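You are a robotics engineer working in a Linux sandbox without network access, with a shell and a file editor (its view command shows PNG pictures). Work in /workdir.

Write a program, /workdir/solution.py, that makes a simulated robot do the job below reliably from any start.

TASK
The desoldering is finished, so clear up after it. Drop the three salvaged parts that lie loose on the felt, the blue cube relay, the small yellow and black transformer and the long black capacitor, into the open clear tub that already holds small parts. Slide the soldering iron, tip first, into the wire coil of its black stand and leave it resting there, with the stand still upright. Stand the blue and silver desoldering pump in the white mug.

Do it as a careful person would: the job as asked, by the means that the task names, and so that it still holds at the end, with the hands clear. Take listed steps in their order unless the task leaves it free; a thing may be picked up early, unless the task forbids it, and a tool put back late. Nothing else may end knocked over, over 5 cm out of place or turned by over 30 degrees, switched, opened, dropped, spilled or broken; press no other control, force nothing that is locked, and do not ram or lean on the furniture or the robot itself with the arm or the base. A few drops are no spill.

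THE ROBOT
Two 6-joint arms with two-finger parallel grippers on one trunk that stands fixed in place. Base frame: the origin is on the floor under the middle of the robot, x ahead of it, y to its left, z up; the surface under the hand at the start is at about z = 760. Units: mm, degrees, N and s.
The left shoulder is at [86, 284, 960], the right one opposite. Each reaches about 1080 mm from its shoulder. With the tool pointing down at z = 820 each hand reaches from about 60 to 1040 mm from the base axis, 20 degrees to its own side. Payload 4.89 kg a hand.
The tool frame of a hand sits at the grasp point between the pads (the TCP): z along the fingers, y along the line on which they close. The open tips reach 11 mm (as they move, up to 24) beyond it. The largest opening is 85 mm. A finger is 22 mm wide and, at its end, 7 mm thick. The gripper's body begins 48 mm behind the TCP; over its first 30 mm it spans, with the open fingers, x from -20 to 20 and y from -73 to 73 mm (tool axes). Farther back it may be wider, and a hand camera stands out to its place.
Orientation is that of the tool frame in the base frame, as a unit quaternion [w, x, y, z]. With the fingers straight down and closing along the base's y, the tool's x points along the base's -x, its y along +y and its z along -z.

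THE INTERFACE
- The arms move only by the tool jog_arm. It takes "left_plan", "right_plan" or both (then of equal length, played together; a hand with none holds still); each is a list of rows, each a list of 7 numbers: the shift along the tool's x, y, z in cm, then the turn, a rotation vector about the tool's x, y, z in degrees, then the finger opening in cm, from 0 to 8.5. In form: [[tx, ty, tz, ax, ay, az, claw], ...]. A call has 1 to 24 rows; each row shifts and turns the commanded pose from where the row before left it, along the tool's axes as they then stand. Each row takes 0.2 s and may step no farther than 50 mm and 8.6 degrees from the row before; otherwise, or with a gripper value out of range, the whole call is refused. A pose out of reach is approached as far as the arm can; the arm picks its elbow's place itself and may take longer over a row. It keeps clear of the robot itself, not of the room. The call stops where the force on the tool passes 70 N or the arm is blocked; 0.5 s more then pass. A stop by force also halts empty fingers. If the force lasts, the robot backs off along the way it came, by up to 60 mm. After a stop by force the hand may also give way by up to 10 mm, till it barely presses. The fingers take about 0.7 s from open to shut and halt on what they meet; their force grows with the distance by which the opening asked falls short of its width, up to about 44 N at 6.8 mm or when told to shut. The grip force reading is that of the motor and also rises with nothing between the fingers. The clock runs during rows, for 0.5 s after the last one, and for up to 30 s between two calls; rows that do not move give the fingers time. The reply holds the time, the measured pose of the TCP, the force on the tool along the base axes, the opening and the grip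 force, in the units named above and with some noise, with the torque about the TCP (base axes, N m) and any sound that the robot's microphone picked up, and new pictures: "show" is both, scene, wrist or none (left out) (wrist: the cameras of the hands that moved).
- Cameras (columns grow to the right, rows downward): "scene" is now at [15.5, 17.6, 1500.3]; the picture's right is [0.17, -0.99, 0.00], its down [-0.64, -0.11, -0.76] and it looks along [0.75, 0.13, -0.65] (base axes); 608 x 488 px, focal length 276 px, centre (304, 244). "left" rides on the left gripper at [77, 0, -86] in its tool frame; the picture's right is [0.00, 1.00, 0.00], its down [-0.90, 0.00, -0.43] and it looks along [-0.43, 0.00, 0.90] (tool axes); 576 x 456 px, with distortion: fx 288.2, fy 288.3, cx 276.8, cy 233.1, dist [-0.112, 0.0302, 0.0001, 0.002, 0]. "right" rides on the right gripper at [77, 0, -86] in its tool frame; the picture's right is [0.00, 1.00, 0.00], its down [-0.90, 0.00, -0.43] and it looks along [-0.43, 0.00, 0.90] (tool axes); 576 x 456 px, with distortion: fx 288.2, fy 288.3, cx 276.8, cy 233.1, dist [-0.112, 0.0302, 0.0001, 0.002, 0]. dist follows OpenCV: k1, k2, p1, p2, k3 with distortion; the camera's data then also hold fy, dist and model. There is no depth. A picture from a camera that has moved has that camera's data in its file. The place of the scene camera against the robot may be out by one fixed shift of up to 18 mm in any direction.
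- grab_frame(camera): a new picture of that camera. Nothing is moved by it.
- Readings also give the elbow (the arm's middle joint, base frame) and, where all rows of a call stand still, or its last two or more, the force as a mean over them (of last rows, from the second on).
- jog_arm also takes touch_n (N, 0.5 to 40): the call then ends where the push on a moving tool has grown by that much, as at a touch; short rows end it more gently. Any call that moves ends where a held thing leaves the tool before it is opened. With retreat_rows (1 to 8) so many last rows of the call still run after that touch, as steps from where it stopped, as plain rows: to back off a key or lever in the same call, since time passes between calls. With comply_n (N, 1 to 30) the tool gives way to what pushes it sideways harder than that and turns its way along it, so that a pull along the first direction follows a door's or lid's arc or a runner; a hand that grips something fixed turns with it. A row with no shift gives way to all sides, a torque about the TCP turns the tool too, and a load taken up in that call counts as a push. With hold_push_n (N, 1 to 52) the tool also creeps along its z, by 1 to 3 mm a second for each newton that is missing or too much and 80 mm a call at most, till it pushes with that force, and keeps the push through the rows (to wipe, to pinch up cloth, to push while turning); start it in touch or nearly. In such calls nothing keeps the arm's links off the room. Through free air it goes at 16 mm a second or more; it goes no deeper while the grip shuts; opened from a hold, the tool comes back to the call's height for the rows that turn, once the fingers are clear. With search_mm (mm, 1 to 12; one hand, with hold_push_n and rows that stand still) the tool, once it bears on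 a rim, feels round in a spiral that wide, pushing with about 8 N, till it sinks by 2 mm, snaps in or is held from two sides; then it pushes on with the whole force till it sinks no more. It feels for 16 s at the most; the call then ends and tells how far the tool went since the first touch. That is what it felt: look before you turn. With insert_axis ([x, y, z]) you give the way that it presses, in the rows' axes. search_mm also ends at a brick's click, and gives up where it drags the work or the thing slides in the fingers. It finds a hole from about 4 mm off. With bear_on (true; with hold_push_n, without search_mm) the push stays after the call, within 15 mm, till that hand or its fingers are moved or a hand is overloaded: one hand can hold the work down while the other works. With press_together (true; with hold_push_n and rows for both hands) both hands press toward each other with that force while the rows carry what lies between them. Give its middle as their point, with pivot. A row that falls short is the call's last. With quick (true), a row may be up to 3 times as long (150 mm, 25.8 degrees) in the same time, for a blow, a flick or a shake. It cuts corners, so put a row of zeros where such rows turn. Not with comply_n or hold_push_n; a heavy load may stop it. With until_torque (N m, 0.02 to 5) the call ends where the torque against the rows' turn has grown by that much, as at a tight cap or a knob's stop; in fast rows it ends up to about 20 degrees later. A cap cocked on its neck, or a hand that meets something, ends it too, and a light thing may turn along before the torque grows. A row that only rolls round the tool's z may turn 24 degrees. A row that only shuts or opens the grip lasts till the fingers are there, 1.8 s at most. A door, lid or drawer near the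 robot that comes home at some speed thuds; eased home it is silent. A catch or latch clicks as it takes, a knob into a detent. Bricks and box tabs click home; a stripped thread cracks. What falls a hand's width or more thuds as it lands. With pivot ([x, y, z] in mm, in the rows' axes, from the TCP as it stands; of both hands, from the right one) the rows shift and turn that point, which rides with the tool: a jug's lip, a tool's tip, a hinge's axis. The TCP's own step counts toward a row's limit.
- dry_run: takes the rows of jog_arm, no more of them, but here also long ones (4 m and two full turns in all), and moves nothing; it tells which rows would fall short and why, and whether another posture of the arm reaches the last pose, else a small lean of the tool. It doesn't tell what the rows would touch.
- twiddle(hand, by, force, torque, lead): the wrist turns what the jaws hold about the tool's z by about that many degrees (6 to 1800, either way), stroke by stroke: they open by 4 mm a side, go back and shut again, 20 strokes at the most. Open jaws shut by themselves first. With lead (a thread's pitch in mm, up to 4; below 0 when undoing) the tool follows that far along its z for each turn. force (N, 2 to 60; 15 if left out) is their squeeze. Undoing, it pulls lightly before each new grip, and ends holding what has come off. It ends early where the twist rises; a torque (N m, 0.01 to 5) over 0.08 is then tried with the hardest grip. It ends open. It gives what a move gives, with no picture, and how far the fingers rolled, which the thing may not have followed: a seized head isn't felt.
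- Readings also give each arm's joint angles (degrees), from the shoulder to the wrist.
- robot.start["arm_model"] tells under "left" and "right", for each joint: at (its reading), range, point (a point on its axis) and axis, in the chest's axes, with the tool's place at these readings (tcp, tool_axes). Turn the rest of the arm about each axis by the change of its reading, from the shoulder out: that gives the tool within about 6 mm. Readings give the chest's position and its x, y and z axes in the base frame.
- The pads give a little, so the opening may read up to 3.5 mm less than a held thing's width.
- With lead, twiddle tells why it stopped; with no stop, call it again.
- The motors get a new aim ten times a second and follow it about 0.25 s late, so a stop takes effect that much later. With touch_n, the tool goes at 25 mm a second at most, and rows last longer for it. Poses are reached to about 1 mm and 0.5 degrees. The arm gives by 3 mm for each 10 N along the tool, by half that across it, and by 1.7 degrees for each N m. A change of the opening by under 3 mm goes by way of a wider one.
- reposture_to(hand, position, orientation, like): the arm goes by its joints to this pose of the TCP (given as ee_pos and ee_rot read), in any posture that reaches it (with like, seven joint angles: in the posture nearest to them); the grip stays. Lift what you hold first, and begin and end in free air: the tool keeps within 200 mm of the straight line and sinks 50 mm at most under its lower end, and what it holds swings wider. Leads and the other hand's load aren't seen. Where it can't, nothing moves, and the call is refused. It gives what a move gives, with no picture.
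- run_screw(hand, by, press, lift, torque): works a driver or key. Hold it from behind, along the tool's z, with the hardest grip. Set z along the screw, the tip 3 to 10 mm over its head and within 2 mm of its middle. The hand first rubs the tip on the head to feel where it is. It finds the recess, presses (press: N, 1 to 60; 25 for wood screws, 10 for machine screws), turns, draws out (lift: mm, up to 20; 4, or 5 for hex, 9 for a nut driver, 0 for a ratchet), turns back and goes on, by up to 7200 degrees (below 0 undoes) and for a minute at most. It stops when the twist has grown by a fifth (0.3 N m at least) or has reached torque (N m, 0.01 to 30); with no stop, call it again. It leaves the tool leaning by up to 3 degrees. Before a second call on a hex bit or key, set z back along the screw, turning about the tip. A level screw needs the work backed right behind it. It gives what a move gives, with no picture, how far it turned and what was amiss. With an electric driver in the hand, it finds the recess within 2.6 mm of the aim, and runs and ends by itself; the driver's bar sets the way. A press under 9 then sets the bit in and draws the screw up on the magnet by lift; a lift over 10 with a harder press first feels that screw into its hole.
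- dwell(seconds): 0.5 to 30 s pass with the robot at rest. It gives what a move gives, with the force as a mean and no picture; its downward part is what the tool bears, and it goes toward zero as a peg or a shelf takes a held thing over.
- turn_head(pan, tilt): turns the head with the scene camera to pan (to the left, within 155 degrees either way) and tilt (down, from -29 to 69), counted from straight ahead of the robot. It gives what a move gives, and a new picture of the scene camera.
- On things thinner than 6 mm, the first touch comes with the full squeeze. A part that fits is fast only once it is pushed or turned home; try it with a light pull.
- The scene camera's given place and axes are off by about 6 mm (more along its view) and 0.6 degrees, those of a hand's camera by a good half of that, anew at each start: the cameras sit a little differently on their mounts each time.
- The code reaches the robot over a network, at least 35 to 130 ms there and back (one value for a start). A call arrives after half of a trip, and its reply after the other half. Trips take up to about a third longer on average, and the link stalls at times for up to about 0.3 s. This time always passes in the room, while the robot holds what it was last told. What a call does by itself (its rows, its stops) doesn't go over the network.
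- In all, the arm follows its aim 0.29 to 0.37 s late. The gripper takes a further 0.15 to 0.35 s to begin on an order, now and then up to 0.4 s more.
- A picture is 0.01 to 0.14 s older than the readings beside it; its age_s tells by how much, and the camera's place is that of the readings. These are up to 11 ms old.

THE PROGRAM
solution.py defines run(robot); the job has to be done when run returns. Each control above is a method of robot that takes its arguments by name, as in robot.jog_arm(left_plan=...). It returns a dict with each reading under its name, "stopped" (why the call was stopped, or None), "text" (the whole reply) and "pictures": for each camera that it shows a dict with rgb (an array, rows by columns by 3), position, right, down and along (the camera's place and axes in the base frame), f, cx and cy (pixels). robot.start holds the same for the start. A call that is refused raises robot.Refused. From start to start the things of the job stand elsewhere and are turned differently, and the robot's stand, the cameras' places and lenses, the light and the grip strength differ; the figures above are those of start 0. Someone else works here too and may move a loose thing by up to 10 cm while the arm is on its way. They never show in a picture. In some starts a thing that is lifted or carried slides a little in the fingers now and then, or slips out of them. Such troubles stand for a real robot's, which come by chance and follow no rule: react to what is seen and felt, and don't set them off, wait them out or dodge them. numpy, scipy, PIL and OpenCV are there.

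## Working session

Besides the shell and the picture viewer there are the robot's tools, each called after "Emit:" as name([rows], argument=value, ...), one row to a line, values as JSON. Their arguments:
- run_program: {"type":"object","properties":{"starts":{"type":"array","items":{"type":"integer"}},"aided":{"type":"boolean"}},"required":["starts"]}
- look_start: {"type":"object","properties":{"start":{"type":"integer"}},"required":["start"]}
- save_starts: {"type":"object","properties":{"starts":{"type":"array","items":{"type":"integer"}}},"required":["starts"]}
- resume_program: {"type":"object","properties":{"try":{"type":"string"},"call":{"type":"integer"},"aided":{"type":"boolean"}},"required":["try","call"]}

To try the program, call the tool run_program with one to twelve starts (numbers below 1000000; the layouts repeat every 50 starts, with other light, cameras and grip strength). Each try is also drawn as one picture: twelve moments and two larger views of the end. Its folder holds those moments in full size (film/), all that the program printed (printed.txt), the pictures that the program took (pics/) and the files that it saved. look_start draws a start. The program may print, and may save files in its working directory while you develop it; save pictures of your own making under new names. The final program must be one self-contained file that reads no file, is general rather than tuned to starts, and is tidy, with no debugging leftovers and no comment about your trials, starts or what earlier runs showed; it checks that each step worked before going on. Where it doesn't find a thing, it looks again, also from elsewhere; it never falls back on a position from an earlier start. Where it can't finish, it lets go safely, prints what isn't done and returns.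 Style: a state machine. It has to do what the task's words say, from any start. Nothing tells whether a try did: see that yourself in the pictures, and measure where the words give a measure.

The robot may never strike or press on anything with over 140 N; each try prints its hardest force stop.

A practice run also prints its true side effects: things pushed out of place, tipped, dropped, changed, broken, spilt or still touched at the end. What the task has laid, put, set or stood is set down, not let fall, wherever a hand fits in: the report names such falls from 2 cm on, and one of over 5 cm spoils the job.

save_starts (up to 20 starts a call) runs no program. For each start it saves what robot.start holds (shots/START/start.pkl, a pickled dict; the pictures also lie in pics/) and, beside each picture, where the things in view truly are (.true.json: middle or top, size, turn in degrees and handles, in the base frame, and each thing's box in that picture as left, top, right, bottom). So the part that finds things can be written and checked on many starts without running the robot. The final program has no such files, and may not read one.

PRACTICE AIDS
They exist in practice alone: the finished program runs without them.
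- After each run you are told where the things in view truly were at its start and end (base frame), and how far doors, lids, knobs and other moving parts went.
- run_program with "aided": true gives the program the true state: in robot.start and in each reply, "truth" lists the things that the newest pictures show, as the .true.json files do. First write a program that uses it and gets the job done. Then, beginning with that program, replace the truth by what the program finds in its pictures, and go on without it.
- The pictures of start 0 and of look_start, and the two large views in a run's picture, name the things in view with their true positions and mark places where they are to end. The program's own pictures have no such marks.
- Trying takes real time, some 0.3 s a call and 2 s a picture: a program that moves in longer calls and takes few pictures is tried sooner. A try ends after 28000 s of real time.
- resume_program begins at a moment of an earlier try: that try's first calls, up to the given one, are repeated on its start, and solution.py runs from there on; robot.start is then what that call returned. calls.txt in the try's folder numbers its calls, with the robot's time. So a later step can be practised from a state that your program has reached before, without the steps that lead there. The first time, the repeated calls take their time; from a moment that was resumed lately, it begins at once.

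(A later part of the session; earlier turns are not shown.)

```bash
cd /workdir && wc -l src/*.py && cat src/a_base.py src/b_arm.py
```

```text
  110 src/a_base.py
  138 src/b_arm.py
  144 src/c_view.py
  249 src/d_things.py
  128 src/e_robot.py
  769 total
"""Clear up after desoldering: parts into the tub, iron into its stand, pump into the mug.

The hand cameras survey the bench and are calibrated on the felt's pattern. Each thing is found
by laying a model of its shape and colours over the pictures, and is looked at again just
before it is touched. A model of the arms keeps every move clear of what was seen. Units: mm,
degrees and N.
"""
import itertools

import cv2
import numpy as np
from scipy import ndimage
from scipy.optimize import least_squares
from scipy.spatial.transform import Rotation

TABLE = 760.0
HANDS = ('left', 'right')
UP = np.array([0.0, 0.0, 1.0])


class Trouble(Exception):
    """A step did not work out."""


# ---------------------------------------------------------------- geometry

def unit(v):
    v = np.asarray(v, float)
    return v / np.maximum(np.linalg.norm(v, axis=-1, keepdims=True), 1e-9)


def dot(a, b):
    return (a * b).sum(-1)


def heading(degrees):
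    return np.array([np.cos(np.radians(degrees)), np.sin(np.radians(degrees)), 0.0])


def pose(position=(0, 0, 0), rotation=np.eye(3)):
    T = np.eye(4)
    T[:3, :3], T[:3, 3] = rotation, position
    return T


def shift(x=0.0, y=0.0, z=0.0):
    return pose((x, y, z))


def turn(x=0.0, y=0.0, z=0.0):
    """The pose that only turns, by this rotation vector."""
    return pose(rotation=Rotation.from_rotvec([x, y, z], degrees=True).as_matrix())


def apply(T, points):
    return np.asarray(points, float) @ T[:3, :3].T + T[:3, 3]


def inverse(T):
    return pose(-T[:3, :3].T @ T[:3, 3], T[:3, :3].T)


def yaw_of(T):
    return float(np.degrees(np.arctan2(T[1, 0], T[0, 0])))


def gap(A, B):
    """Distance and angle between two poses."""
    cosine = (np.trace(A[:3, :3].T @ B[:3, :3]) - 1) / 2
    return np.linalg.norm(A[:3, 3] - B[:3, 3]), np.degrees(np.arccos(np.clip(cosine, -1, 1)))


def between(A, B, step=10.0, angle=3.0):
    """Poses on the straight way from A to B, with both ends."""
    distance, degrees = gap(A, B)
    t = np.linspace(0, 1, int(max(distance / step, degrees / angle)) + 2)[:, None]
    spin = Rotation.from_matrix(A[:3, :3].T @ B[:3, :3]).as_rotvec()
    T = np.tile(np.eye(4), (len(t), 1, 1))
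    T[:, :3, :3] = A[:3, :3] @ Rotation.from_rotvec(spin * t).as_matrix()
    T[:, :3, 3] = A[:3, 3] + t * (B[:3, 3] - A[:3, 3])
    return T


def downward(yaw, pitch=0.0, roll=0.0):
    """Fingers down with the camera towards `yaw`; pitch swings them towards the camera's side."""
    return turn(z=yaw) @ turn(x=180) @ turn(y=pitch) @ turn(x=roll)


def ring(radius, z=0.0, count=24):
    a = np.linspace(0, 2 * np.pi, count, endpoint=False)
    return np.column_stack([radius * np.cos(a), radius * np.sin(a), np.full(count, float(z))])


def box(xs, ys, zs):
    return np.array(list(itertools.product(xs, ys, zs)), float)


def beads(a, b, radius, count):
    """Balls (x, y, z, radius) strung from a to b."""
    return np.column_stack([np.linspace(a, b, count), np.broadcast_to(radius, count)])


def moved(T, balls):
    return np.column_stack([apply(T, balls[:, :3]), balls[:, 3]])


def floor_grid(x0, x1, y0, y1, z, step):
    X, Y = np.meshgrid(np.arange(x0, x1, step), np.arange(y0, y1, step), indexing='ij')
    return np.stack([X, Y, np.full(X.shape, z)], -1).astype(np.float32)


# ---------------------------------------------------------------- the arms and their room

def finger_reach(opening):
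    """How far the fingertips stand beyond the TCP."""
    return np.sqrt(57.5 ** 2 - (opening / 2 - 5.7) ** 2) - 33.0


def finger_balls(opening):
    y, z = opening / 2 + 4, finger_reach(opening)
    return np.array([(x, s * y, z - back, 4.5) for s in (1, -1) for x in (-7, 7) for back in (4, 16)])


def hand_balls(opening):
    """The gripper behind its pads and the camera, as balls in the tool frame."""
    y, z = opening / 2, finger_reach(opening)
    half = [(6, y + 7, z - 31, 7), (-6, y + 7, z - 31, 7), (0, y + 17, z - 47, 15),
            (8, y / 2 + 8, -48, 12), (-8, y / 2 + 8, -48, 12), (0, 52, -66, 19), (0, 22, -84, 28)]
    middle = [(0, 0, -108, 40), (0, 0, -138, 42), (80, 0, -95, 26), (52, 0, -112, 24)]
    return np.array(half + [(a, -b, c, r) for a, b, c, r in half] + middle, float)


class Arm:
    """Kinematics of one arm; the right one is the mirror image of the left."""
    FOOT = np.array([60.0, 420.0, 960.0])
    UPPER, FORE, INSET, WRIST, TOOL = 425.0, 392.0, 134.0, 100.0, 242.0
    LOW = np.array([-110, -70, 14, -55, 22, -168])
    HIGH = np.array([110, 100, 150, 255, 158, 168])

    def __init__(self, hand):
        self.mirror = np.array([1.0, 1.0 if hand == 'left' else -1.0, 1.0])

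    @staticmethod
    def plane(azimuth):
        c, s = np.cos(azimuth), np.sin(azimuth)
        return np.stack([c, s, 0 * c], -1), np.stack([-s, c, 0 * c], -1)

    def joints(self, T):
        """Joint angles for tool poses; NaN where a pose is out of reach."""
        x, z = T[..., :3, 0] * self.mirror, T[..., :3, 2] * self.mirror
        wrist = T[..., :3, 3] * self.mirror - self.TOOL * z - self.FOOT
        with np.errstate(invalid='ignore'):
            azimuth = (np.arctan2(wrist[..., 1], wrist[..., 0])
                       + np.arcsin(self.INSET / np.hypot(wrist[..., 0], wrist[..., 1])))
            ahead, out = self.plane(azimuth)
            link = unit(np.cross(z, out))
            end = wrist - self.WRIST * link
            u, v = dot(end, ahead), end[..., 2]
            elbow = np.arccos((u * u + v * v - self.UPPER ** 2 - self.FORE ** 2) / (2 * self.UPPER * self.FORE))
            shoulder = np.arctan2(u, v) - np.arctan2(self.FORE * np.sin(elbow),
                                                     self.UPPER + self.FORE * np.cos(elbow))
            bend = shoulder + elbow - np.arctan2(dot(link, ahead), link[..., 2]) + np.pi / 2
            q = np.degrees(np.stack([-azimuth, shoulder, elbow, bend, np.arccos(np.clip(-dot(z, out), -1, 1)),
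                                     np.arctan2(dot(np.cross(link, x), z), -dot(link, x))], -1))
            q[..., 3] = (q[..., 3] + 76) % 360 - 76
        return q

    def slack(self, q):
        """Degrees left to the nearest joint limit."""
        return np.nan_to_num(np.minimum(q - self.LOW, self.HIGH - q).min(-1), nan=-99.0)

    def forward(self, q):
        """Tool poses and the balls of the arm's links for rows of joint angles."""
        q = np.radians(q)
        ahead, out = self.plane(-q[:, 0])

        def along(angle):
            return np.sin(angle)[:, None] * ahead + np.cos(angle)[:, None] * UP

        elbow = self.FOOT + self.UPPER * along(q[:, 1])
        end = elbow + self.FORE * along(q[:, 1] + q[:, 2])
        link = along(q[:, 1] + q[:, 2] - q[:, 3] + np.pi / 2)
        wrist = end - self.INSET * out + self.WRIST * link
        z = -np.cos(q[:, 4:5]) * out + np.sin(q[:, 4:5]) * np.cross(out, link)
        x = -np.cos(q[:, 5:]) * link + np.sin(q[:, 5:]) * np.cross(z, link)
        T = np.tile(np.eye(4), (len(q), 1, 1))
        T[:, :3, 0], T[:, :3, 2] = x * self.mirror, z * self.mirror
        T[:, :3, 1] = np.cross(T[:, :3, 2], T[:, :3, 0])
        T[:, :3, 3] = (wrist + self.TOOL * z) * self.mirror
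        bones = [(self.FOOT - 138 * out, elbow - 138 * out, 58, 7), (elbow - 138 * out, elbow, 60, 3),
                 (elbow - 7 * out, end - 7 * out, 45, 10), (end + 13 * out, end - 127 * out, 43, 5),
                 (wrist - 110 * link, wrist + 10 * link, 43, 4), (wrist - 20 * z, wrist + 80 * z, 43, 4)]
        centres = np.concatenate([np.linspace(a, b, n, axis=1) for a, b, _, n in bones], 1) * self.mirror
        radii = np.concatenate([np.full(n, r) for _, _, r, n in bones])
        return T, np.dstack([centres, np.broadcast_to(radii, centres.shape[:2])])


class Room:
    """What the arms must keep clear of: a height map of the bench, and balls for known things."""
    X0, X1, Y0, Y1, CELL, TALLEST = 200.0, 1240.0, -900.0, 900.0, 8.0, 392.0

    def __init__(self):
        self.field = None
        self.things = {}

    def carve(self, views):
        """Wherever a camera sees felt, the way to it is free; all else on the bench may be solid."""
        cells = floor_grid(self.X0, self.X1, self.Y0, self.Y1, TABLE, self.CELL)
        levels = np.arange(0.0, self.TALLEST + 1, self.CELL)
        self.height = np.full(cells.shape[:2], self.TALLEST)
        for level in levels[levels < 240][::-1]:
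            for view in views:
                self.height[view.sample(view.bare, cells + level * UP) > 0.9] = level
        parts, _ = ndimage.label(self.height == 0)
        felt = np.argwhere(parts == 1 + np.argmax(np.bincount(parts.ravel())[1:]))
        self.bench = np.zeros(self.height.shape, np.uint8)
        cv2.fillConvexPoly(self.bench, cv2.boxPoints(cv2.minAreaRect(felt[:, ::-1])).round().astype(np.int32), 1)
        self.height[ndimage.distance_transform_edt(self.bench) < 3] = 0
        self.cells = cells
        self.measure()

    def measure(self):
        """The distance from each place to the height map, which leaves known things to their balls."""
        height = self.height.copy()
        for balls in self.things.values():
            for x, y, _, radius in balls:
                height[(np.hypot(self.cells[..., 0] - x, self.cells[..., 1] - y) < radius + 30)
                       & (height < self.TALLEST)] = 0
        levels = np.arange(0.0, self.TALLEST + 200, self.CELL)
        free = (levels > height[..., None] - self.CELL) | (height[..., None] < 24)
        self.field = (ndimage.distance_transform_edt(free) * self.CELL - self.CELL / 2).astype(np.float32)

    def clearance(self, balls, others=(), ignore=()):
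        """The free space around each of these balls."""
        centres = balls[..., :3]
        if self.field is None:
            room = centres[..., 2] - TABLE - self.TALLEST
            room[centres[..., 0] < self.X0] = 200.0
        else:
            index = (centres - (self.X0, self.Y0, TABLE)) / self.CELL
            room = ndimage.map_coordinates(self.field, np.moveaxis(index, -1, 0), order=1, mode='nearest')
        solid = [b for name, b in self.things.items() if name not in ignore] + list(others)
        if solid:
            solid = np.concatenate(solid)
            square = dot(centres, centres)[..., None] + dot(solid[:, :3], solid[:, :3]) - 2 * centres @ solid[:, :3].T
            room = np.minimum(room, (np.sqrt(np.maximum(square, 0)) - solid[:, 3]).min(-1))
        return room - balls[..., 3]
```

```bash
cd /workdir && cat src/c_view.py src/e_robot.py
```

```text
# ---------------------------------------------------------------- pictures

FELT = np.array([150.0, 69.0, 67.0], np.float32)


def ramp(x, low, high):
    """0 at `low`, 1 at `high`, straight between them."""
    return np.clip((x - low) / (high - low), 0, 1).astype(np.float32)


class View:
    """A picture of a hand camera, with its lens, its place and what colour each pixel has."""

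    def __init__(self, picture, hand, tool, opening, mount):
        self.rgb, self.hand, self.tool, self.opening = picture['rgb'], hand, tool, opening
        self.focal = np.array([picture['f'], picture.get('fy', picture['f'])])
        self.centre = np.array([picture['cx'], picture['cy']])
        self.lens = np.array(picture.get('dist', np.zeros(5)), float)
        u, _, v = np.linalg.svd(np.column_stack([picture['right'], picture['down'], picture['along']]))
        self.given = pose(picture['position'], u @ v)
        self.correct(mount)
        self.classify()

    def correct(self, mount):
        """Take the camera to sit off its given place by this shift and turn."""
        self.place = self.given @ shift(*mount[:3]) @ turn(*mount[3:6])
        self.eye = self.place[:3, 3]

    def distort(self, x, y):
        k1, k2, p1, p2, k3 = self.lens
        r = x * x + y * y
        gain = 1 + r * (k1 + r * (k2 + r * k3))
        return x * gain + 2 * p1 * x * y + p2 * (r + 2 * x * x), y * gain + p1 * (r + 2 * y * y) + 2 * p2 * x * y

    def project(self, points):
        q = (points - self.eye) @ self.place[:3, :3]
        depth = np.maximum(q[..., 2], 1e-3)
        x, y = self.distort(np.clip(q[..., 0] / depth, -2, 2), np.clip(q[..., 1] / depth, -2, 2))
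        return np.stack([x, y], -1) * self.focal + self.centre

    def on_plane(self, pixels, z):
        """Where these pixels' rays meet the height z."""
        goal = (np.asarray(pixels, float) - self.centre) / self.focal
        x, y = goal[..., 0], goal[..., 1]
        for _ in range(8):
            a, b = self.distort(x, y)
            x, y = x + goal[..., 0] - a, y + goal[..., 1] - b
        ray = np.stack([x, y, np.ones_like(x)], -1) @ self.place[:3, :3].T
        return self.eye + ray * ((z - self.eye[2]) / ray[..., 2])[..., None]

    def sample(self, image, points):
        """The image's values where a grid of points shows in it; 0 outside."""
        return cv2.remap(image, self.project(points).astype(np.float32), None, cv2.INTER_LINEAR)

    def outline(self, solids):
        """The pixels that these convex solids cover."""
        mask = np.zeros(self.rgb.shape[:2], np.uint8)
        for points in solids:
            cv2.fillConvexPoly(mask, cv2.convexHull(self.project(points).round().astype(np.int32)), 1)
        return mask

    def unhidden(self):
        """1 where the hand's own fingers are not in the way."""
        y, z = self.opening / 2, finger_reach(self.opening)
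        fingers = []
        for s in (1, -1):
            fingers += [box((-12, 12), (s * y, s * (y + 8)), (z, z - 38)),
                        np.vstack([box((-12, 12), (s * (y + 2), s * (y + 13)), [z - 35]),
                                   box((-18, 18), (s * (y + 2), s * (y + 31)), [z - 49]),
                                   box((-18, 18), (s * 6, s * 70), [-70])])]
        hidden = cv2.dilate(self.outline([apply(self.tool, f) for f in fingers]), np.ones((7, 7), np.uint8))
        hidden[int(0.89 * len(hidden)):] = 1
        return 1 - hidden.astype(np.float32)

    def classify(self):
        """Grade each pixel for each colour, with the felt as the reference for light and cast."""
        self.seen = self.unhidden()
        rgb = cv2.GaussianBlur(self.rgb.astype(np.float32), (0, 0), 0.6) + 1
        red = (rgb[..., 0] > 1.7 * rgb[..., 1:].max(-1)) & (rgb[..., 0] > 50)
        if red.sum() > 2000:
            rgb *= FELT / np.median(rgb[red], 0)
        r, g, b = np.moveaxis(rgb, -1, 0)
        redness = (r - (g + b) / 2) / (r + (g + b) / 2 + 6)
        amber = (g - b) / (g + 20)
        blue = ramp((b - np.maximum(r, g)) / (b + 20), 0.1, 0.3)
        yellow = ramp(amber, 0.12, 0.3) * ramp(g / r, 0.55, 0.7) * ramp(g / r, 1.2, 1.05)
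        plain = (1 - ramp(redness, 0.1, 0.24)) * (1 - blue) * (1 - yellow)
        felt = ramp(redness, 0.08, 0.18) * ramp(amber, 0.3, 0.15) * ramp(amber, -0.3, -0.15)
        self.colours = dict(felt=felt, blue=blue, yellow=yellow, grey=plain, white=plain * ramp(g, 85, 125),
                            black=plain * ramp(g, 115, 85), coal=plain * ramp(g, 150, 120),
                            amber=np.maximum(yellow, plain * ramp(g, 115, 85)), any=1 - felt)
        self.light = np.log(b + 10)
        bare = cv2.morphologyEx((felt > 0.5).astype(np.uint8), cv2.MORPH_CLOSE, np.ones((2, 2), np.uint8))
        _, parts, stats, _ = cv2.connectedComponentsWithStats(cv2.erode(bare, np.ones((3, 3), np.uint8)))
        self.bare = ((parts > 0) & (stats[parts, cv2.CC_STAT_AREA] > 400)) * self.seen


def felt_matches(views, step=1.25, half=16, reach=12):
    """Rows (view, pixel, other view, pixel) of spots of felt that show in two views."""
    grid = floor_grid(380, 1020, -520, 520, TABLE, step)
    layers = []
    for view in views:
        shade = view.sample(np.log(view.rgb[..., :2].sum(-1, dtype=np.float32) + 20), grid)
        mask = (view.sample(cv2.morphologyEx(view.bare, cv2.MORPH_CLOSE, np.ones((7, 7))), grid) > 0.99)
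        mask = mask.astype(np.float32)
        fine, coarse = (cv2.GaussianBlur(shade * mask, (0, 0), s) / (cv2.GaussianBlur(mask, (0, 0), s) + 1e-4)
                        for s in (1.2, 5.0))
        layers.append(((fine - coarse) * mask, cv2.blur(mask, (2 * half + 1,) * 2) > 0.98))
    wide, rows = half + reach, []
    lattice = np.zeros(grid.shape[:2], bool)
    lattice[wide:-wide:20, wide:-wide:20] = True
    for (i, (a, a_whole)), (j, (b, b_whole)) in itertools.combinations(enumerate(layers), 2):
        spots = np.argwhere(lattice & a_whole & b_whole)
        for r, c in spots[::len(spots) // 90 + 1]:
            match = cv2.matchTemplate(b[r - wide:r + wide + 1, c - wide:c + wide + 1],
                                      a[r - half:r + half + 1, c - half:c + half + 1], cv2.TM_CCOEFF_NORMED)
            _, best, _, (x, y) = cv2.minMaxLoc(match)
            if best > 0.55 and 0 < min(x, y) and max(x, y) < 2 * reach:
                vertex = [(p - n) / (2 * (p - 2 * m + n) - 1e-9) for p, m, n in
                          (match[y - 1:y + 2, x], match[y, x - 1:x + 2])]
                offset = step * np.array([y - reach + vertex[0], x - reach + vertex[1], 0])
                rows.append((i, *views[i].project(grid[r, c]), j, *views[j].project(grid[r, c] + offset)))
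    return np.array(rows).reshape(-1, 6)


def calibrate(views):
    """How each camera sits off its given place: so that all views agree on the felt's pattern."""
    rows = felt_matches(views)
    spread = np.array([3, 3, 4, 0.4, 0.4, 0.4] * 2 + [0.7])

    def misfit(x):
        ends = np.zeros((2, len(rows), 3))
        for k, view in enumerate(views):
            view.correct(x[:6] if view.hand == 'left' else x[6:12])
            for side in (0, 1):
                mine = rows[:, 3 * side] == k
                ends[side, mine] = view.on_plane(rows[mine, 3 * side + 1:3 * side + 3], TABLE + x[12])
        error = (ends[0] - ends[1])[:, :2]
        return np.r_[(error / (1 + dot(error, error))[:, None] ** 0.4).ravel() / 1.5, x / spread]

    x = least_squares(misfit, np.zeros(13), x_scale=spread).x
    misfit(x)
    return dict(left=x[:6], right=x[6:12])

# ---------------------------------------------------------------- moving and looking

class Body:
    """The robot, with moves that are checked against the room."""
    MARGIN = 12.0

    def __init__(self, robot):
        self.robot, self.state = robot, robot.start
        self.arms = {hand: Arm(hand) for hand in HANDS}
        self.claw = {hand: 85.0 for hand in HANDS}
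        self.load = {hand: np.zeros((0, 4)) for hand in HANDS}
        self.mounts = {hand: np.zeros(6) for hand in HANDS}
        self.room = Room()
        self.random = np.random.default_rng(0)

    def tool(self, hand):
        w, x, y, z = self.state[hand + '_ee_rot']
        return pose(self.state[hand + '_ee_pos'], Rotation.from_quat([x, y, z, w]).as_matrix())

    def joints(self, hand):
        return np.delete(np.array(self.state[hand + '_joint angles'], float), 2)

    def width(self, hand):
        return self.state[hand + '_width']

    def view(self, hand, picture):
        return View(picture, hand, self.tool(hand), self.width(hand), self.mounts[hand])

    def look(self, hand):
        return self.view(hand, self.robot.grab_frame(camera=hand)['pictures'][hand])

    def balls(self, hand, q, extra):
        """The balls of the links and those given in the tool frame, for rows of joint angles."""
        T, links = self.arms[hand].forward(q)
        centres = extra[:, :3] @ T[:, :3, :3].transpose(0, 2, 1) + T[:, None, :3, 3]
        return links, np.dstack([centres, np.broadcast_to(extra[:, 3], centres.shape[:2])])

    def clearance(self, hand, q, opening=None, load=None, ignore=(), pads=True):
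        """For rows of joint angles, the least free space around the arm, the hand and its load."""
        opening = self.width(hand) if opening is None else opening
        extra = [hand_balls(opening), self.load[hand] if load is None else load]
        links, front = self.balls(hand, q, np.vstack(extra + [finger_balls(opening)] * pads))
        other = HANDS[hand == 'left']
        rest = np.concatenate(self.balls(other, self.joints(other)[None], hand_balls(85.0)), 1)[0] + (0, 0, 0, 25)
        trunk = beads((0, 0, 700), (0, 0, 1560), 130, 9)
        space = [self.room.clearance(links, [rest]) - 8, links[:, 10:, 2] - links[:, 10:, 3] - TABLE - 30,
                 self.room.clearance(front, [rest, trunk], ignore), front[..., 2] - front[..., 3] - TABLE]
        camera = front[:, len(extra[0]) - 2:, None]
        space.append((np.linalg.norm(camera[..., :3] - links[:, None, 10:25, :3], axis=-1)
                      - camera[..., 3] - links[:, None, 10:25, 3]).min(-1))
        return np.concatenate(space, 1).min(1)

    def judge(self, hand, poses, **how):
        """The clearance at each of these tool poses; far below zero where one is out of reach."""
        arm = self.arms[hand]
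        q = arm.joints(np.asarray(poses))
        result = np.full(len(q), -999.0)
        reached = np.flatnonzero(arm.slack(q) > 0)
        for some in np.array_split(reached, len(reached) // 200 + 1):
            if len(some):
                result[some] = self.clearance(hand, q[some], **how)
        return result

    def route(self, hand, goal):
        """Joint angles along a free way to a tool pose, or None."""
        arm, here = self.arms[hand], self.tool(hand)
        ends = np.array([arm.joints(here), arm.joints(goal)])
        if np.isnan(ends).any():
            return None
        needed = min(self.MARGIN, self.clearance(hand, ends).min() - 1.0)
        rises = [(), (0, 40), (40, 40), (40, 0), (0, 100), (100, 0), (100, 100), (60, 180), (180, 60), (180, 180)]
        vias = [[arm.joints(shift(z=h) @ T) for h, T in zip(rise, (here, goal)) if h] for rise in rises]
        for spread in np.linspace(8, 45, 300):
            middles = [ends[0] + t * (ends[1] - ends[0]) for t in ((0.5,), (0.2, 0.8))[self.random.integers(2)]]
            jump = self.random.normal(0, spread, 6) * (0.6, 0.6, 0.6, 1, 1, 0.5) - (0, spread / 2, 0, 0, 0, 0)
            vias.append([np.clip(m + jump, arm.LOW, arm.HIGH) for m in middles])
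        for via in vias:
            stops = np.array([ends[0], *via, ends[1]])
            if np.isnan(stops).any():
                continue
            steps = [int(np.abs((b - a) / (1, 1, 1, 2, 2, 3)).max()) + 1 for a, b in zip(stops, stops[1:])]
            q = np.vstack([np.linspace(a, b, n, endpoint=False) for a, b, n in zip(stops, stops[1:], steps)]
                          + [ends[1]])
            if self.clearance(hand, q[::6]).min() >= needed and self.clearance(hand, q).min() >= needed:
                return q
        return None

    def follow(self, hand, poses, step, **options):
        """Jog through these poses, `step` mm a row at most. Returns why it stopped, or None."""
        stops = [poses[0]]
        for T, following in zip(poses[1:], list(poses[2:]) + [None]):
            distance, angle = (np.inf, 0) if following is None else gap(stops[-1], following)
            if distance > step or angle > min(8.0, step / 4):
                stops += list(between(stops[-1], T, step * 1.001, 8.01)[1:])
        rows = []
        for A, B in zip(stops, stops[1:]):
            D = inverse(A) @ B
            spin = Rotation.from_matrix(D[:3, :3]).as_rotvec(degrees=True)
            rows.append([float(v) for v in (*D[:3, 3] / 10, *spin, self.claw[hand] / 10)])
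        for some in np.array_split(np.array(rows), (len(rows) - 1) // 24 + 1):
            self.state = self.robot.jog_arm(**{hand + '_plan': some.tolist()}, **options)
            if self.state['stopped']:
                return self.state['stopped']
        return None

    def slide(self, hand, goal, step=15.0, **options):
        """Go straight to a pose. Returns why the move stopped, or None."""
        return self.follow(hand, [self.tool(hand), goal], step, **options)

    def settle(self, hand, goal):
        """Take out what is left between the tool and a pose close by."""
        distance, angle = gap(self.tool(hand), goal)
        if distance > 0.8 or angle > 0.4:
            self.slide(hand, goal)

    def travel(self, hand, goal, step=36.0):
        q = self.route(hand, goal)
        if q is None:
            raise Trouble(f'no free way for the {hand} hand')
        stopped = self.follow(hand, self.arms[hand].forward(q)[0], step)
        if stopped:
            raise Trouble(stopped)

    def set_claw(self, hand, opening):
        self.claw[hand] = float(np.clip(opening, 0, 85))
        self.state = self.robot.jog_arm(**{hand + '_plan': [[0] * 6 + [self.claw[hand] / 10]] * 2})
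```

```bash
cd /workdir && cat src/d_things.py dev/survey_run.py dev/t8.py dev/t6.py dev/build.py
```

```text
# ---------------------------------------------------------------- finding things

def climb(score, steps, rounds=5):
    """The offsets from zero that maximise a score, by ever finer trial steps along each axis."""
    x, steps = np.zeros(len(steps)), np.array(steps, float)
    best = score(x)
    for _ in range(rounds):
        for _ in range(6):
            before, start = best, x
            for move in np.diag(steps):
                for sign in (1, -1):
                    while (value := score(x + sign * move)) > best:
                        x, best, move = x + sign * move, value, move * 1.0
                        if np.abs(x / steps).max() > 200:
                            break
                    if not np.array_equal(x * move, start * move):
                        break
            if best == before:
                break
            if (value := score(2 * x - start)) > best:
                x, best = 2 * x - start, value
        steps /= 2
    return x


def from_above(views, images, grid):
    """One map of the bench from these views' images, and where it is known."""
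    total, weight = 0, 1e-9
    for view, image in zip(views, images):
        pixels = view.project(grid).astype(np.float32)
        sharpness = (300.0 / np.linalg.norm(grid - view.eye, axis=-1)) ** 2
        share = cv2.remap(view.seen, pixels, None, cv2.INTER_LINEAR) * sharpness
        total = total + cv2.remap(image, pixels, None, cv2.INTER_LINEAR) * np.atleast_3d(share)
        weight = weight + share
    return (total / weight[..., None]).astype(np.float32), weight > 0.01


def rod(*profile):
    """Pieces of a round thing along x, from rows (from, to, radius there, radius here, colour)."""
    return [(np.vstack([ring(r0, a, 16), ring(r1, b, 16)])[:, [2, 0, 1]], colour) for a, b, r0, r1, colour in profile]


class Solid:
    """A thing's shape as convex pieces of known colour, to be laid over the pictures."""

    def __init__(self, name, pieces, balls, rest, level, anchor, symmetry=360, plan=None):
        self.name, self.pieces, self.balls = name, pieces, np.array(balls, float)
        self.rest, self.level, self.anchor, self.symmetry = rest, level, anchor, symmetry
        self.corners = np.vstack([p for p, _ in pieces])
        self.middle = (self.corners.min(0) + self.corners.max(0)) / 2
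        self.length = np.ptp(self.corners, axis=0).max()
        self.probes = self.footprint(pieces[:plan])

    def footprint(self, pieces):
        """For each colour, points that have it when the thing lies on the felt and is seen from above."""
        labels = np.zeros((600, 600), np.uint8)
        names = ['felt'] + sorted({colour for _, colour in pieces})
        for points, colour in pieces:
            cv2.fillConvexPoly(labels, cv2.convexHull((points[:, :2] + 300).round().astype(np.int32)),
                               names.index(colour))
        away = ndimage.distance_transform_edt(labels == 0)
        areas = [(away > 5) & (away < 9)] + [labels == k for k in range(1, len(names))]
        spots = [np.argwhere(area)[:, ::-1] - 300.0 for area in areas]
        return {name: s[np.random.default_rng(0).permutation(len(s))[:48]] for name, s in zip(names, spots)}

    def candidates(self, views, area):
        """The likeliest poses on the felt inside an area (x0, x1, y0, y1), best first."""
        step, names = 2.0, list(self.probes)
        pad = self.length + 12
        grid = floor_grid(area[0] - pad, area[1] + pad, area[2] - pad, area[3] + pad, TABLE + self.level, step)
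        maps, known = from_above(views, [np.dstack([v.colours[n] for n in names]) for v in views], grid)
        maps[~known] = 0.45
        colour, point = self.anchor
        stride, edge = (1 if self.length < 50 else 2), int(pad / step)
        seeds = np.zeros(known.shape, bool)
        seeds[edge:-edge:stride, edge:-edge:stride] = True
        seeds = np.argwhere(seeds & known & (maps[..., names.index(colour)] > 0.3))
        found = []
        for yaw in np.arange(0, self.symmetry, min(15.0, 900 / self.length)):
            spin, score = turn(z=yaw)[:2, :2], 1.0
            for k, name in enumerate(names):
                offsets = np.round((self.probes[name] - point) @ spin.T / step).astype(int)
                share = maps[seeds[:, :1] + offsets[:, 0], seeds[:, 1:] + offsets[:, 1], k].mean(1)
                score = score * (share + 0.05) ** (2 if name == 'felt' and self.length < 50 else 1)
            found += [(score[i], yaw, *grid[tuple(seeds[i])][:2]) for i in np.argsort(-score)[:150]]
        chosen = []
        for score, yaw, x, y in sorted(found, reverse=True):
            T = shift(x, y, TABLE + self.rest) @ turn(z=yaw) @ shift(-point[0], -point[1])
            if len(chosen) == 4 or score < 0.4 * max(found)[0]:
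                break
            if all(self.apart(T, other) for other in chosen):
                chosen.append(T)
        return chosen

    def apart(self, A, B):
        distance = np.linalg.norm(apply(A, self.middle) - apply(B, self.middle))
        return distance > max(20, self.length / 3) or (self.symmetry == 360 and gap(A, B)[1] > 45)

    def overlay(self, view, T):
        """A function that paints the pieces at a pose near T, and the colour grades under that canvas."""
        pixels = view.project(apply(T, self.corners))
        size = np.array(view.seen.shape[::-1])
        low = np.clip(pixels.min(0) - 30, 0, size - 2).astype(int)
        high = np.clip(pixels.max(0) + 30, low + 2, size).astype(int)
        zoom = int(np.clip(np.sqrt(150000 / np.prod(high - low)), 1, 4))

        def cut(image):
            return cv2.resize(image[low[1]:high[1], low[0]:high[0]], None, fx=zoom, fy=zoom)

        names = sorted({colour for _, colour in self.pieces})
        splits = np.cumsum([len(p) for p, _ in self.pieces])[:-1]
        centres = np.array([p.mean(0) for p, _ in self.pieces])
        seen = cut(view.seen)

        def paint(T):
            canvas = np.zeros(seen.shape, np.uint8)
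            corners = ((view.project(apply(T, self.corners)) - low + 0.5) * zoom - 0.5) * 16
            corners = np.split(corners.round().astype(np.int32), splits)
            for k in np.argsort(-np.linalg.norm(apply(T, centres) - view.eye, axis=1)):
                cv2.fillConvexPoly(canvas, cv2.convexHull(corners[k]), 1 + names.index(self.pieces[k][1]), shift=4)
            return canvas

        return paint, seen, [cut(view.colours[n]) for n in ['felt'] + names], zoom

    def fit(self, views, T, place=None, steps=None, stiffness=0.0):
        """The pose near T that covers the thing best; `place` turns offsets into poses."""
        if place is None:
            def place(x):
                return shift(x[0], x[1]) @ T @ shift(*self.middle) @ turn(z=x[2]) @ shift(*-self.middle)
            steps = (2, 2, 300 / self.length)
        layers = []
        for view in views:
            paint, seen, grades, zoom = self.overlay(view, T)
            layers.append((paint, [(2 * grade - 1) * seen / zoom ** 2 for grade in grades[1:]]))

        def score(x):
            total, U = -np.sum(stiffness * x * x), place(x)
            for paint, gains in layers:
                canvas = paint(U)
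                for k, gain in enumerate(gains):
                    mask = cv2.compare(canvas, k + 1, cv2.CMP_EQ)
                    total += cv2.mean(gain, mask)[0] * cv2.countNonZero(mask)
            return total

        return place(climb(score, steps))

    def quality(self, views, T, alone=True):
        """From 0 to 1: how well the worst of the colours agrees, and whether felt lies around."""
        hits, areas = 0, 0
        for view in views:
            paint, seen, grades, zoom = self.overlay(view, T)
            canvas = paint(T)
            away = cv2.distanceTransform((canvas == 0).astype(np.uint8), cv2.DIST_L2, 3) / zoom
            masks = [(away > 2) & (away < 6)] + [canvas == k for k in range(1, len(grades))]
            hits = hits + np.array([(grade * seen)[mask].sum() for grade, mask in zip(grades, masks)]) / zoom ** 2
            areas = areas + np.array([seen[mask].sum() for mask in masks]) / zoom ** 2
        shares = hits / (areas + 5)
        return float(shares[1:].min() * (shares[0] if alone else 1))

    def showing(self, views, T, count=3):
        """The views that show a thing at T best."""
        def worth(view):
            points = apply(T, self.corners)
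            share = view.sample(view.seen, points[None]).mean()
            return share ** 3 / np.linalg.norm(points.mean(0) - view.eye) if share > 0.35 else 0
        return sorted((v for v in views if worth(v)), key=worth, reverse=True)[:count]

    def find(self, views, area, allowed=lambda T: True):
        """The best (quality, pose) in the area."""
        results = [(0.0, None)]
        for T in filter(allowed, self.candidates(views, area)):
            best = self.showing(views, T)
            if best:
                T = self.fit(best, T)
                results.append((self.quality(best, T), T))
        return max(results, key=lambda r: r[0])


class Vessel:
    """An open round vessel, known by its light rim and by the colour inside it."""

    def __init__(self, name, radius, height, lip, inside, balls):
        self.name, self.radius, self.height, self.lip, self.inside = name, radius, height, lip, inside
        self.balls, self.middle = np.array(balls, float), np.array([0, 0, height / 2])

    def find(self, views, area, allowed=lambda T: True):
        """The best (quality, pose) in the area."""
        step = 1.0 if area[1] - area[0] < 300 else 2.0
        edge = int(self.radius / step) + 8
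        pad = edge * step
        grid = floor_grid(area[0] - pad, area[1] + pad, area[2] - pad, area[3] + pad, TABLE + self.height, step)
        angles = np.linspace(0, 2 * np.pi, 48, endpoint=False)
        total, count = 0, 0
        for view in views:
            pixels = view.project(grid).astype(np.float32)
            light, seen, inside = (cv2.remap(image, pixels, None, cv2.INTER_LINEAR)
                                   for image in (view.light, view.seen, view.colours[self.inside]))
            for angle in angles:
                def at(image, radius):
                    r, c = (edge + int(round(radius * f(angle) / step)) for f in (np.cos, np.sin))
                    return image[r:len(image) - 2 * edge + r, c:image.shape[1] - 2 * edge + c]
                sides = np.maximum(at(light, self.radius - self.lip) + 0.05 * (self.inside == 'felt'),
                                   at(light, self.radius + self.lip) + 0.1) - 0.1
                visible = at(seen, self.radius + self.lip) * at(seen, self.radius - self.lip)
                ridge = ramp(at(light, self.radius) - sides, 0.05, 0.4)
                total = total + visible * ridge * (0.3 + 0.7 * at(inside, self.radius - self.lip - 2))
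                count = count + visible
        score = cv2.GaussianBlur(total / (count + 12), (0, 0), 0.7)
        r, c = np.unravel_index(np.argmax(score), score.shape)
        return float(score[r, c]), shift(*grid[r + edge, c + edge, :2], TABLE)


def wall(radii, heights, size, count):
    """Balls that stand for the wall of a round vessel."""
    return np.vstack([np.column_stack([ring(r, z, count), np.full(count, size)]) for r, z in zip(radii, heights)])


RELAY = Solid('relay', [(box((-7.8, 7.8), (-7.6, 7.6), (0, 15)), 'blue')], [(0, 0, 7, 10)],
              rest=0, level=11, anchor=('blue', (0, 0)), symmetry=90)
TRANSFORMER = Solid('transformer', [(box((-8, 8), (-3.5, 3.5), (1, 14)), 'amber'),
                                    (box((-6, 6), (3.5, 6.5), (3, 12)), 'yellow'),
                                    (box((-6, 6), (-6.5, -3.5), (3, 12)), 'yellow')], [(0, 0, 7, 10)],
                    rest=0, level=10, anchor=('amber', (0, 0)), symmetry=180)
CAPACITOR = Solid('capacitor', rod((-17, 17, 6.4, 6.4, 'coal')), beads((-11, 0, 0), (11, 0, 0), 7, 3),
                  rest=6.4, level=7, anchor=('coal', (0, 0)), symmetry=180)
IRON = Solid('iron', rod((0, 12, 0.7, 2, 'grey'), (12, 59, 4, 3.7, 'grey'), (59, 68, 7, 7, 'grey'),
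                         (68, 86, 8.5, 10, 'black'), (86, 90, 11.3, 11.3, 'white'), (90, 104, 11, 9, 'black'),
                         (104, 142.5, 9, 9.4, 'black'), (142.5, 185, 9.6, 9.6, 'white'),
                         (185, 206.5, 9.6, 7.7, 'white'), (206.5, 244, 6.3, 4, 'black')),
             np.vstack([beads((4, 0, 0), (56, 0, 0), 5, 6), beads((72, 0, 0), (236, 0, 0), 11, 12)]),
             rest=11.3, level=13, anchor=('white', (172, 0)))
PUMP = Solid('pump', rod((0, 10, 1.7, 2.7, 'grey'), (10, 87, 9.6, 10, 'grey'), (87, 132, 10.5, 10.5, 'blue'),
                         (132, 156, 10, 10, 'any'), (156, 207, 10, 10, 'blue')),
             np.vstack([[(4, 0, 0, 4)], beads((20, 0, 0), (198, 0, 0), 11, 14)]),
             rest=10.5, level=12, anchor=('blue', (118, 0)))
# The coil's frame in the stand's: the origin in the mouth, x out of it along the coil.
COIL = shift(-12.5, 54.4, 107.5) @ turn(z=90) @ turn(y=-52)
STAND = Solid('stand', [(box((0, 67.5), (-39, 39), (0, 14)), 'coal'),
                        (np.vstack([box((-67.5, 4), (-39, 39), [0]), box([2], (-38.3, 38.3), [35]),
                                    box([-66.5], (-38.3, 38.3), [18])]), 'coal')]
              + [(apply(COIL, p), colour) for p, colour in rod((-16, 0, 15.5, 17.5, 'black'))],
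              [(x, y, 8, 26) for x in (-46, 0, 46) for y in (-18, 18)]
              + list(moved(COIL, beads((-75, 0, 0), (-8, 0, 0), np.linspace(10, 19, 5), 5))),
              rest=0, level=18, anchor=('coal', (0, 0)), plan=2)
TUB = Vessel('tub', 47.5, 55, 4.0, 'felt', wall((47, 44, 41), (52, 36, 20), 4, 36))
MUG = Vessel('mug', 37.0, 95, 4.5, 'grey', wall((36,) * 4, (90, 68, 46, 24), 6, 20))
PARTS = (RELAY, TRANSFORMER, CAPACITOR)
BENCH = (380, 1020, -480, 520)
import pickle,time
def run(robot):
    b=Body(robot); log=[]
    def snap(h,tag):
        r=robot.grab_frame(camera=h); v=b.view(h,r['pictures'][h])
        log.append(dict(tag=tag,hand=h,pic=r['pictures'][h],tool=b.tool(h),opening=b.width(h),truth=r.get('truth'))); return v
    V=[b.view(h,robot.start['pictures'][h]) for h in HANDS]
    for h in HANDS:
        log.append(dict(tag='start',hand=h,pic=robot.start['pictures'][h],tool=b.tool(h),opening=b.width(h),truth=robot.start.get('truth')))
        T=b.tool(h); T[2,3]=1185; b.slide(h,T,36)
    for h,s in (('left',1),('right',-1)):
        b.travel(h,shift(480,s*330,1185)@downward(180))
    for h,s in (('left',1),('right',-1)):
        b.travel(h,shift(740,s*200,1185)@downward(s*-60)); V.append(snap(h,'far'))
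        b.travel(h,shift(480,s*250,1185)@downward(180,8)); V.append(snap(h,'near'))
    b.room.carve(V)
    for h,s in (('left',1),('right',-1)):
        for k,(x,y,z,yaw,pitch) in enumerate(((600,60,960,-90,-10),(640,-40,960,90,15))):
            c=[shift(x+dx,s*(y+dy),z+dz)@downward(s*yaw,pitch) for dz in (0,40,80,150) for dy in (0,-60,-120) for dx in (0,-80)]
            j=b.judge(h,c); ok=np.flatnonzero(j>25)
            if len(ok): b.travel(h,c[ok[0]]); V.append(snap(h,'low%d'%k))
            else: print('no view',h,k,j.max())
        b.travel(h,shift(400,s*380,1185)@downward(180))
    if abs(robot.start['left_ee_pos'][0]-433.8)<0.1:
        b.travel('right',shift(520,-130,1000)@downward(180))
        for op in (85,20):
            b.set_claw('right',op)
            T=shift(470,40,1060)@downward(-90,60); b.travel('left',T); snap('left','gripper'); snap('right','own')
        b.travel('right',shift(520,-130,1000)@downward(90)); snap('left','gripper')
    pickle.dump(log,open('log.pkl','wb'))
from sol import *
import pickle,time,sys; from mont import mont; from tab import truth; from t6 import load
NAMES={'relay':'blue relay','transformer':'small yellow transformer','capacitor':'long black capacitor','iron':'soldering iron','pump':'blue desoldering pump','stand':'soldering iron stand','tub':'clear parts tub','mug':'mug'}
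def err(m,T,t):
    t=t.get(NAMES[m.name])
    if t is None or T is None: return None
    c=np.array(t['centre']); y=t['yaw']
    if m is MUG: c=c-19*heading(y)
    if m is STAND: c=c-13.5*heading(y+90)
    if m is CAPACITOR: y+=90
    mid={'iron':(123,0,0),'pump':(104,0,0)}.get(m.name,(0,0,0))
    sym=getattr(m,'symmetry',1e-6)
    return np.round([*(apply(T,mid)-c)[:2],(yaw_of(T)-y+sym/2)%sym-sym/2],1)
ALL=(RELAY,TRANSFORMER,CAPACITOR,IRON,PUMP,STAND,TUB,MUG)
if __name__=='__main__':
  for s in (0,1,6):
    L,V=load(f'004_start{s}'); V=V[:10]; t0=time.time()
    m=calibrate(V); print(s,{k:np.round(v,2) for k,v in m.items()},time.time()-t0)
    for M in ALL:
        t0=time.time(); q,T=M.find(V,BENCH); print('  ',M.name,round(q,2),err(M,T,truth(s)),round(time.time()-t0,1))
from sol import *
import pickle; from mont import mont
def load(run):
    L=pickle.load(open(f'/workdir/runs/{run}/log.pkl','rb'))
    return L,[View(l['pic'],l['hand'],l['tool'],l['opening'],np.zeros(6)) for l in L]
if __name__=='__main__':
    L,V=load('004_start0'); ims=[]
    for l,v in list(zip(L,V))[2:]:
        im=v.rgb[...,::-1].copy()
        cs,_=cv2.findContours((v.seen<.5).astype(np.uint8),cv2.RETR_LIST,cv2.CHAIN_APPROX_NONE); cv2.drawContours(im,cs,-1,(0,255,0),1)
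        if l['tag']=='gripper':
            own=[m for m in L if m['tag']=='own']; k=len([1 for i in ims[8:]])
            T=shift(520,-130,1000)@downward(180 if k<4 else 90)
            op=85 if k==0 else 20
            im=(255*(v.rgb[...,::-1]/255.)**0.6).astype(np.uint8).copy()
            for b in moved(T,np.vstack([hand_balls(op),finger_balls(op)])):
                u=v.project(b[:3]); cv2.circle(im,tuple(u.astype(int)),int(b[3]*288/((b[:3]-v.eye)@v.place[:3,2])),(0,255,0),1)
        ims.append(im)
    print([l['tag'] for l in L])
    mont(ims[:8],'../view/a.png',4,0.7); mont([ims[i] for i in (8,10,12,11)],'../view/b.png',2,1.2)
import sys,glob
parts=sorted(glob.glob('/workdir/src/*.py'))
txt='\n'.join(open(p).read().rstrip('\n')+'\n' for p in parts if not (len(sys.argv)>2 and p.split('/')[-1][0] in sys.argv[2]))
txt=txt.replace('\n\n\n\n','\n\n\n')
open('/workdir/dev/sol.py','w').write(txt)
if len(sys.argv)>1 and sys.argv[1]!='-': txt+='\n\n'+open(sys.argv[1]).read()
open('/workdir/solution.py','w').write(txt)
```

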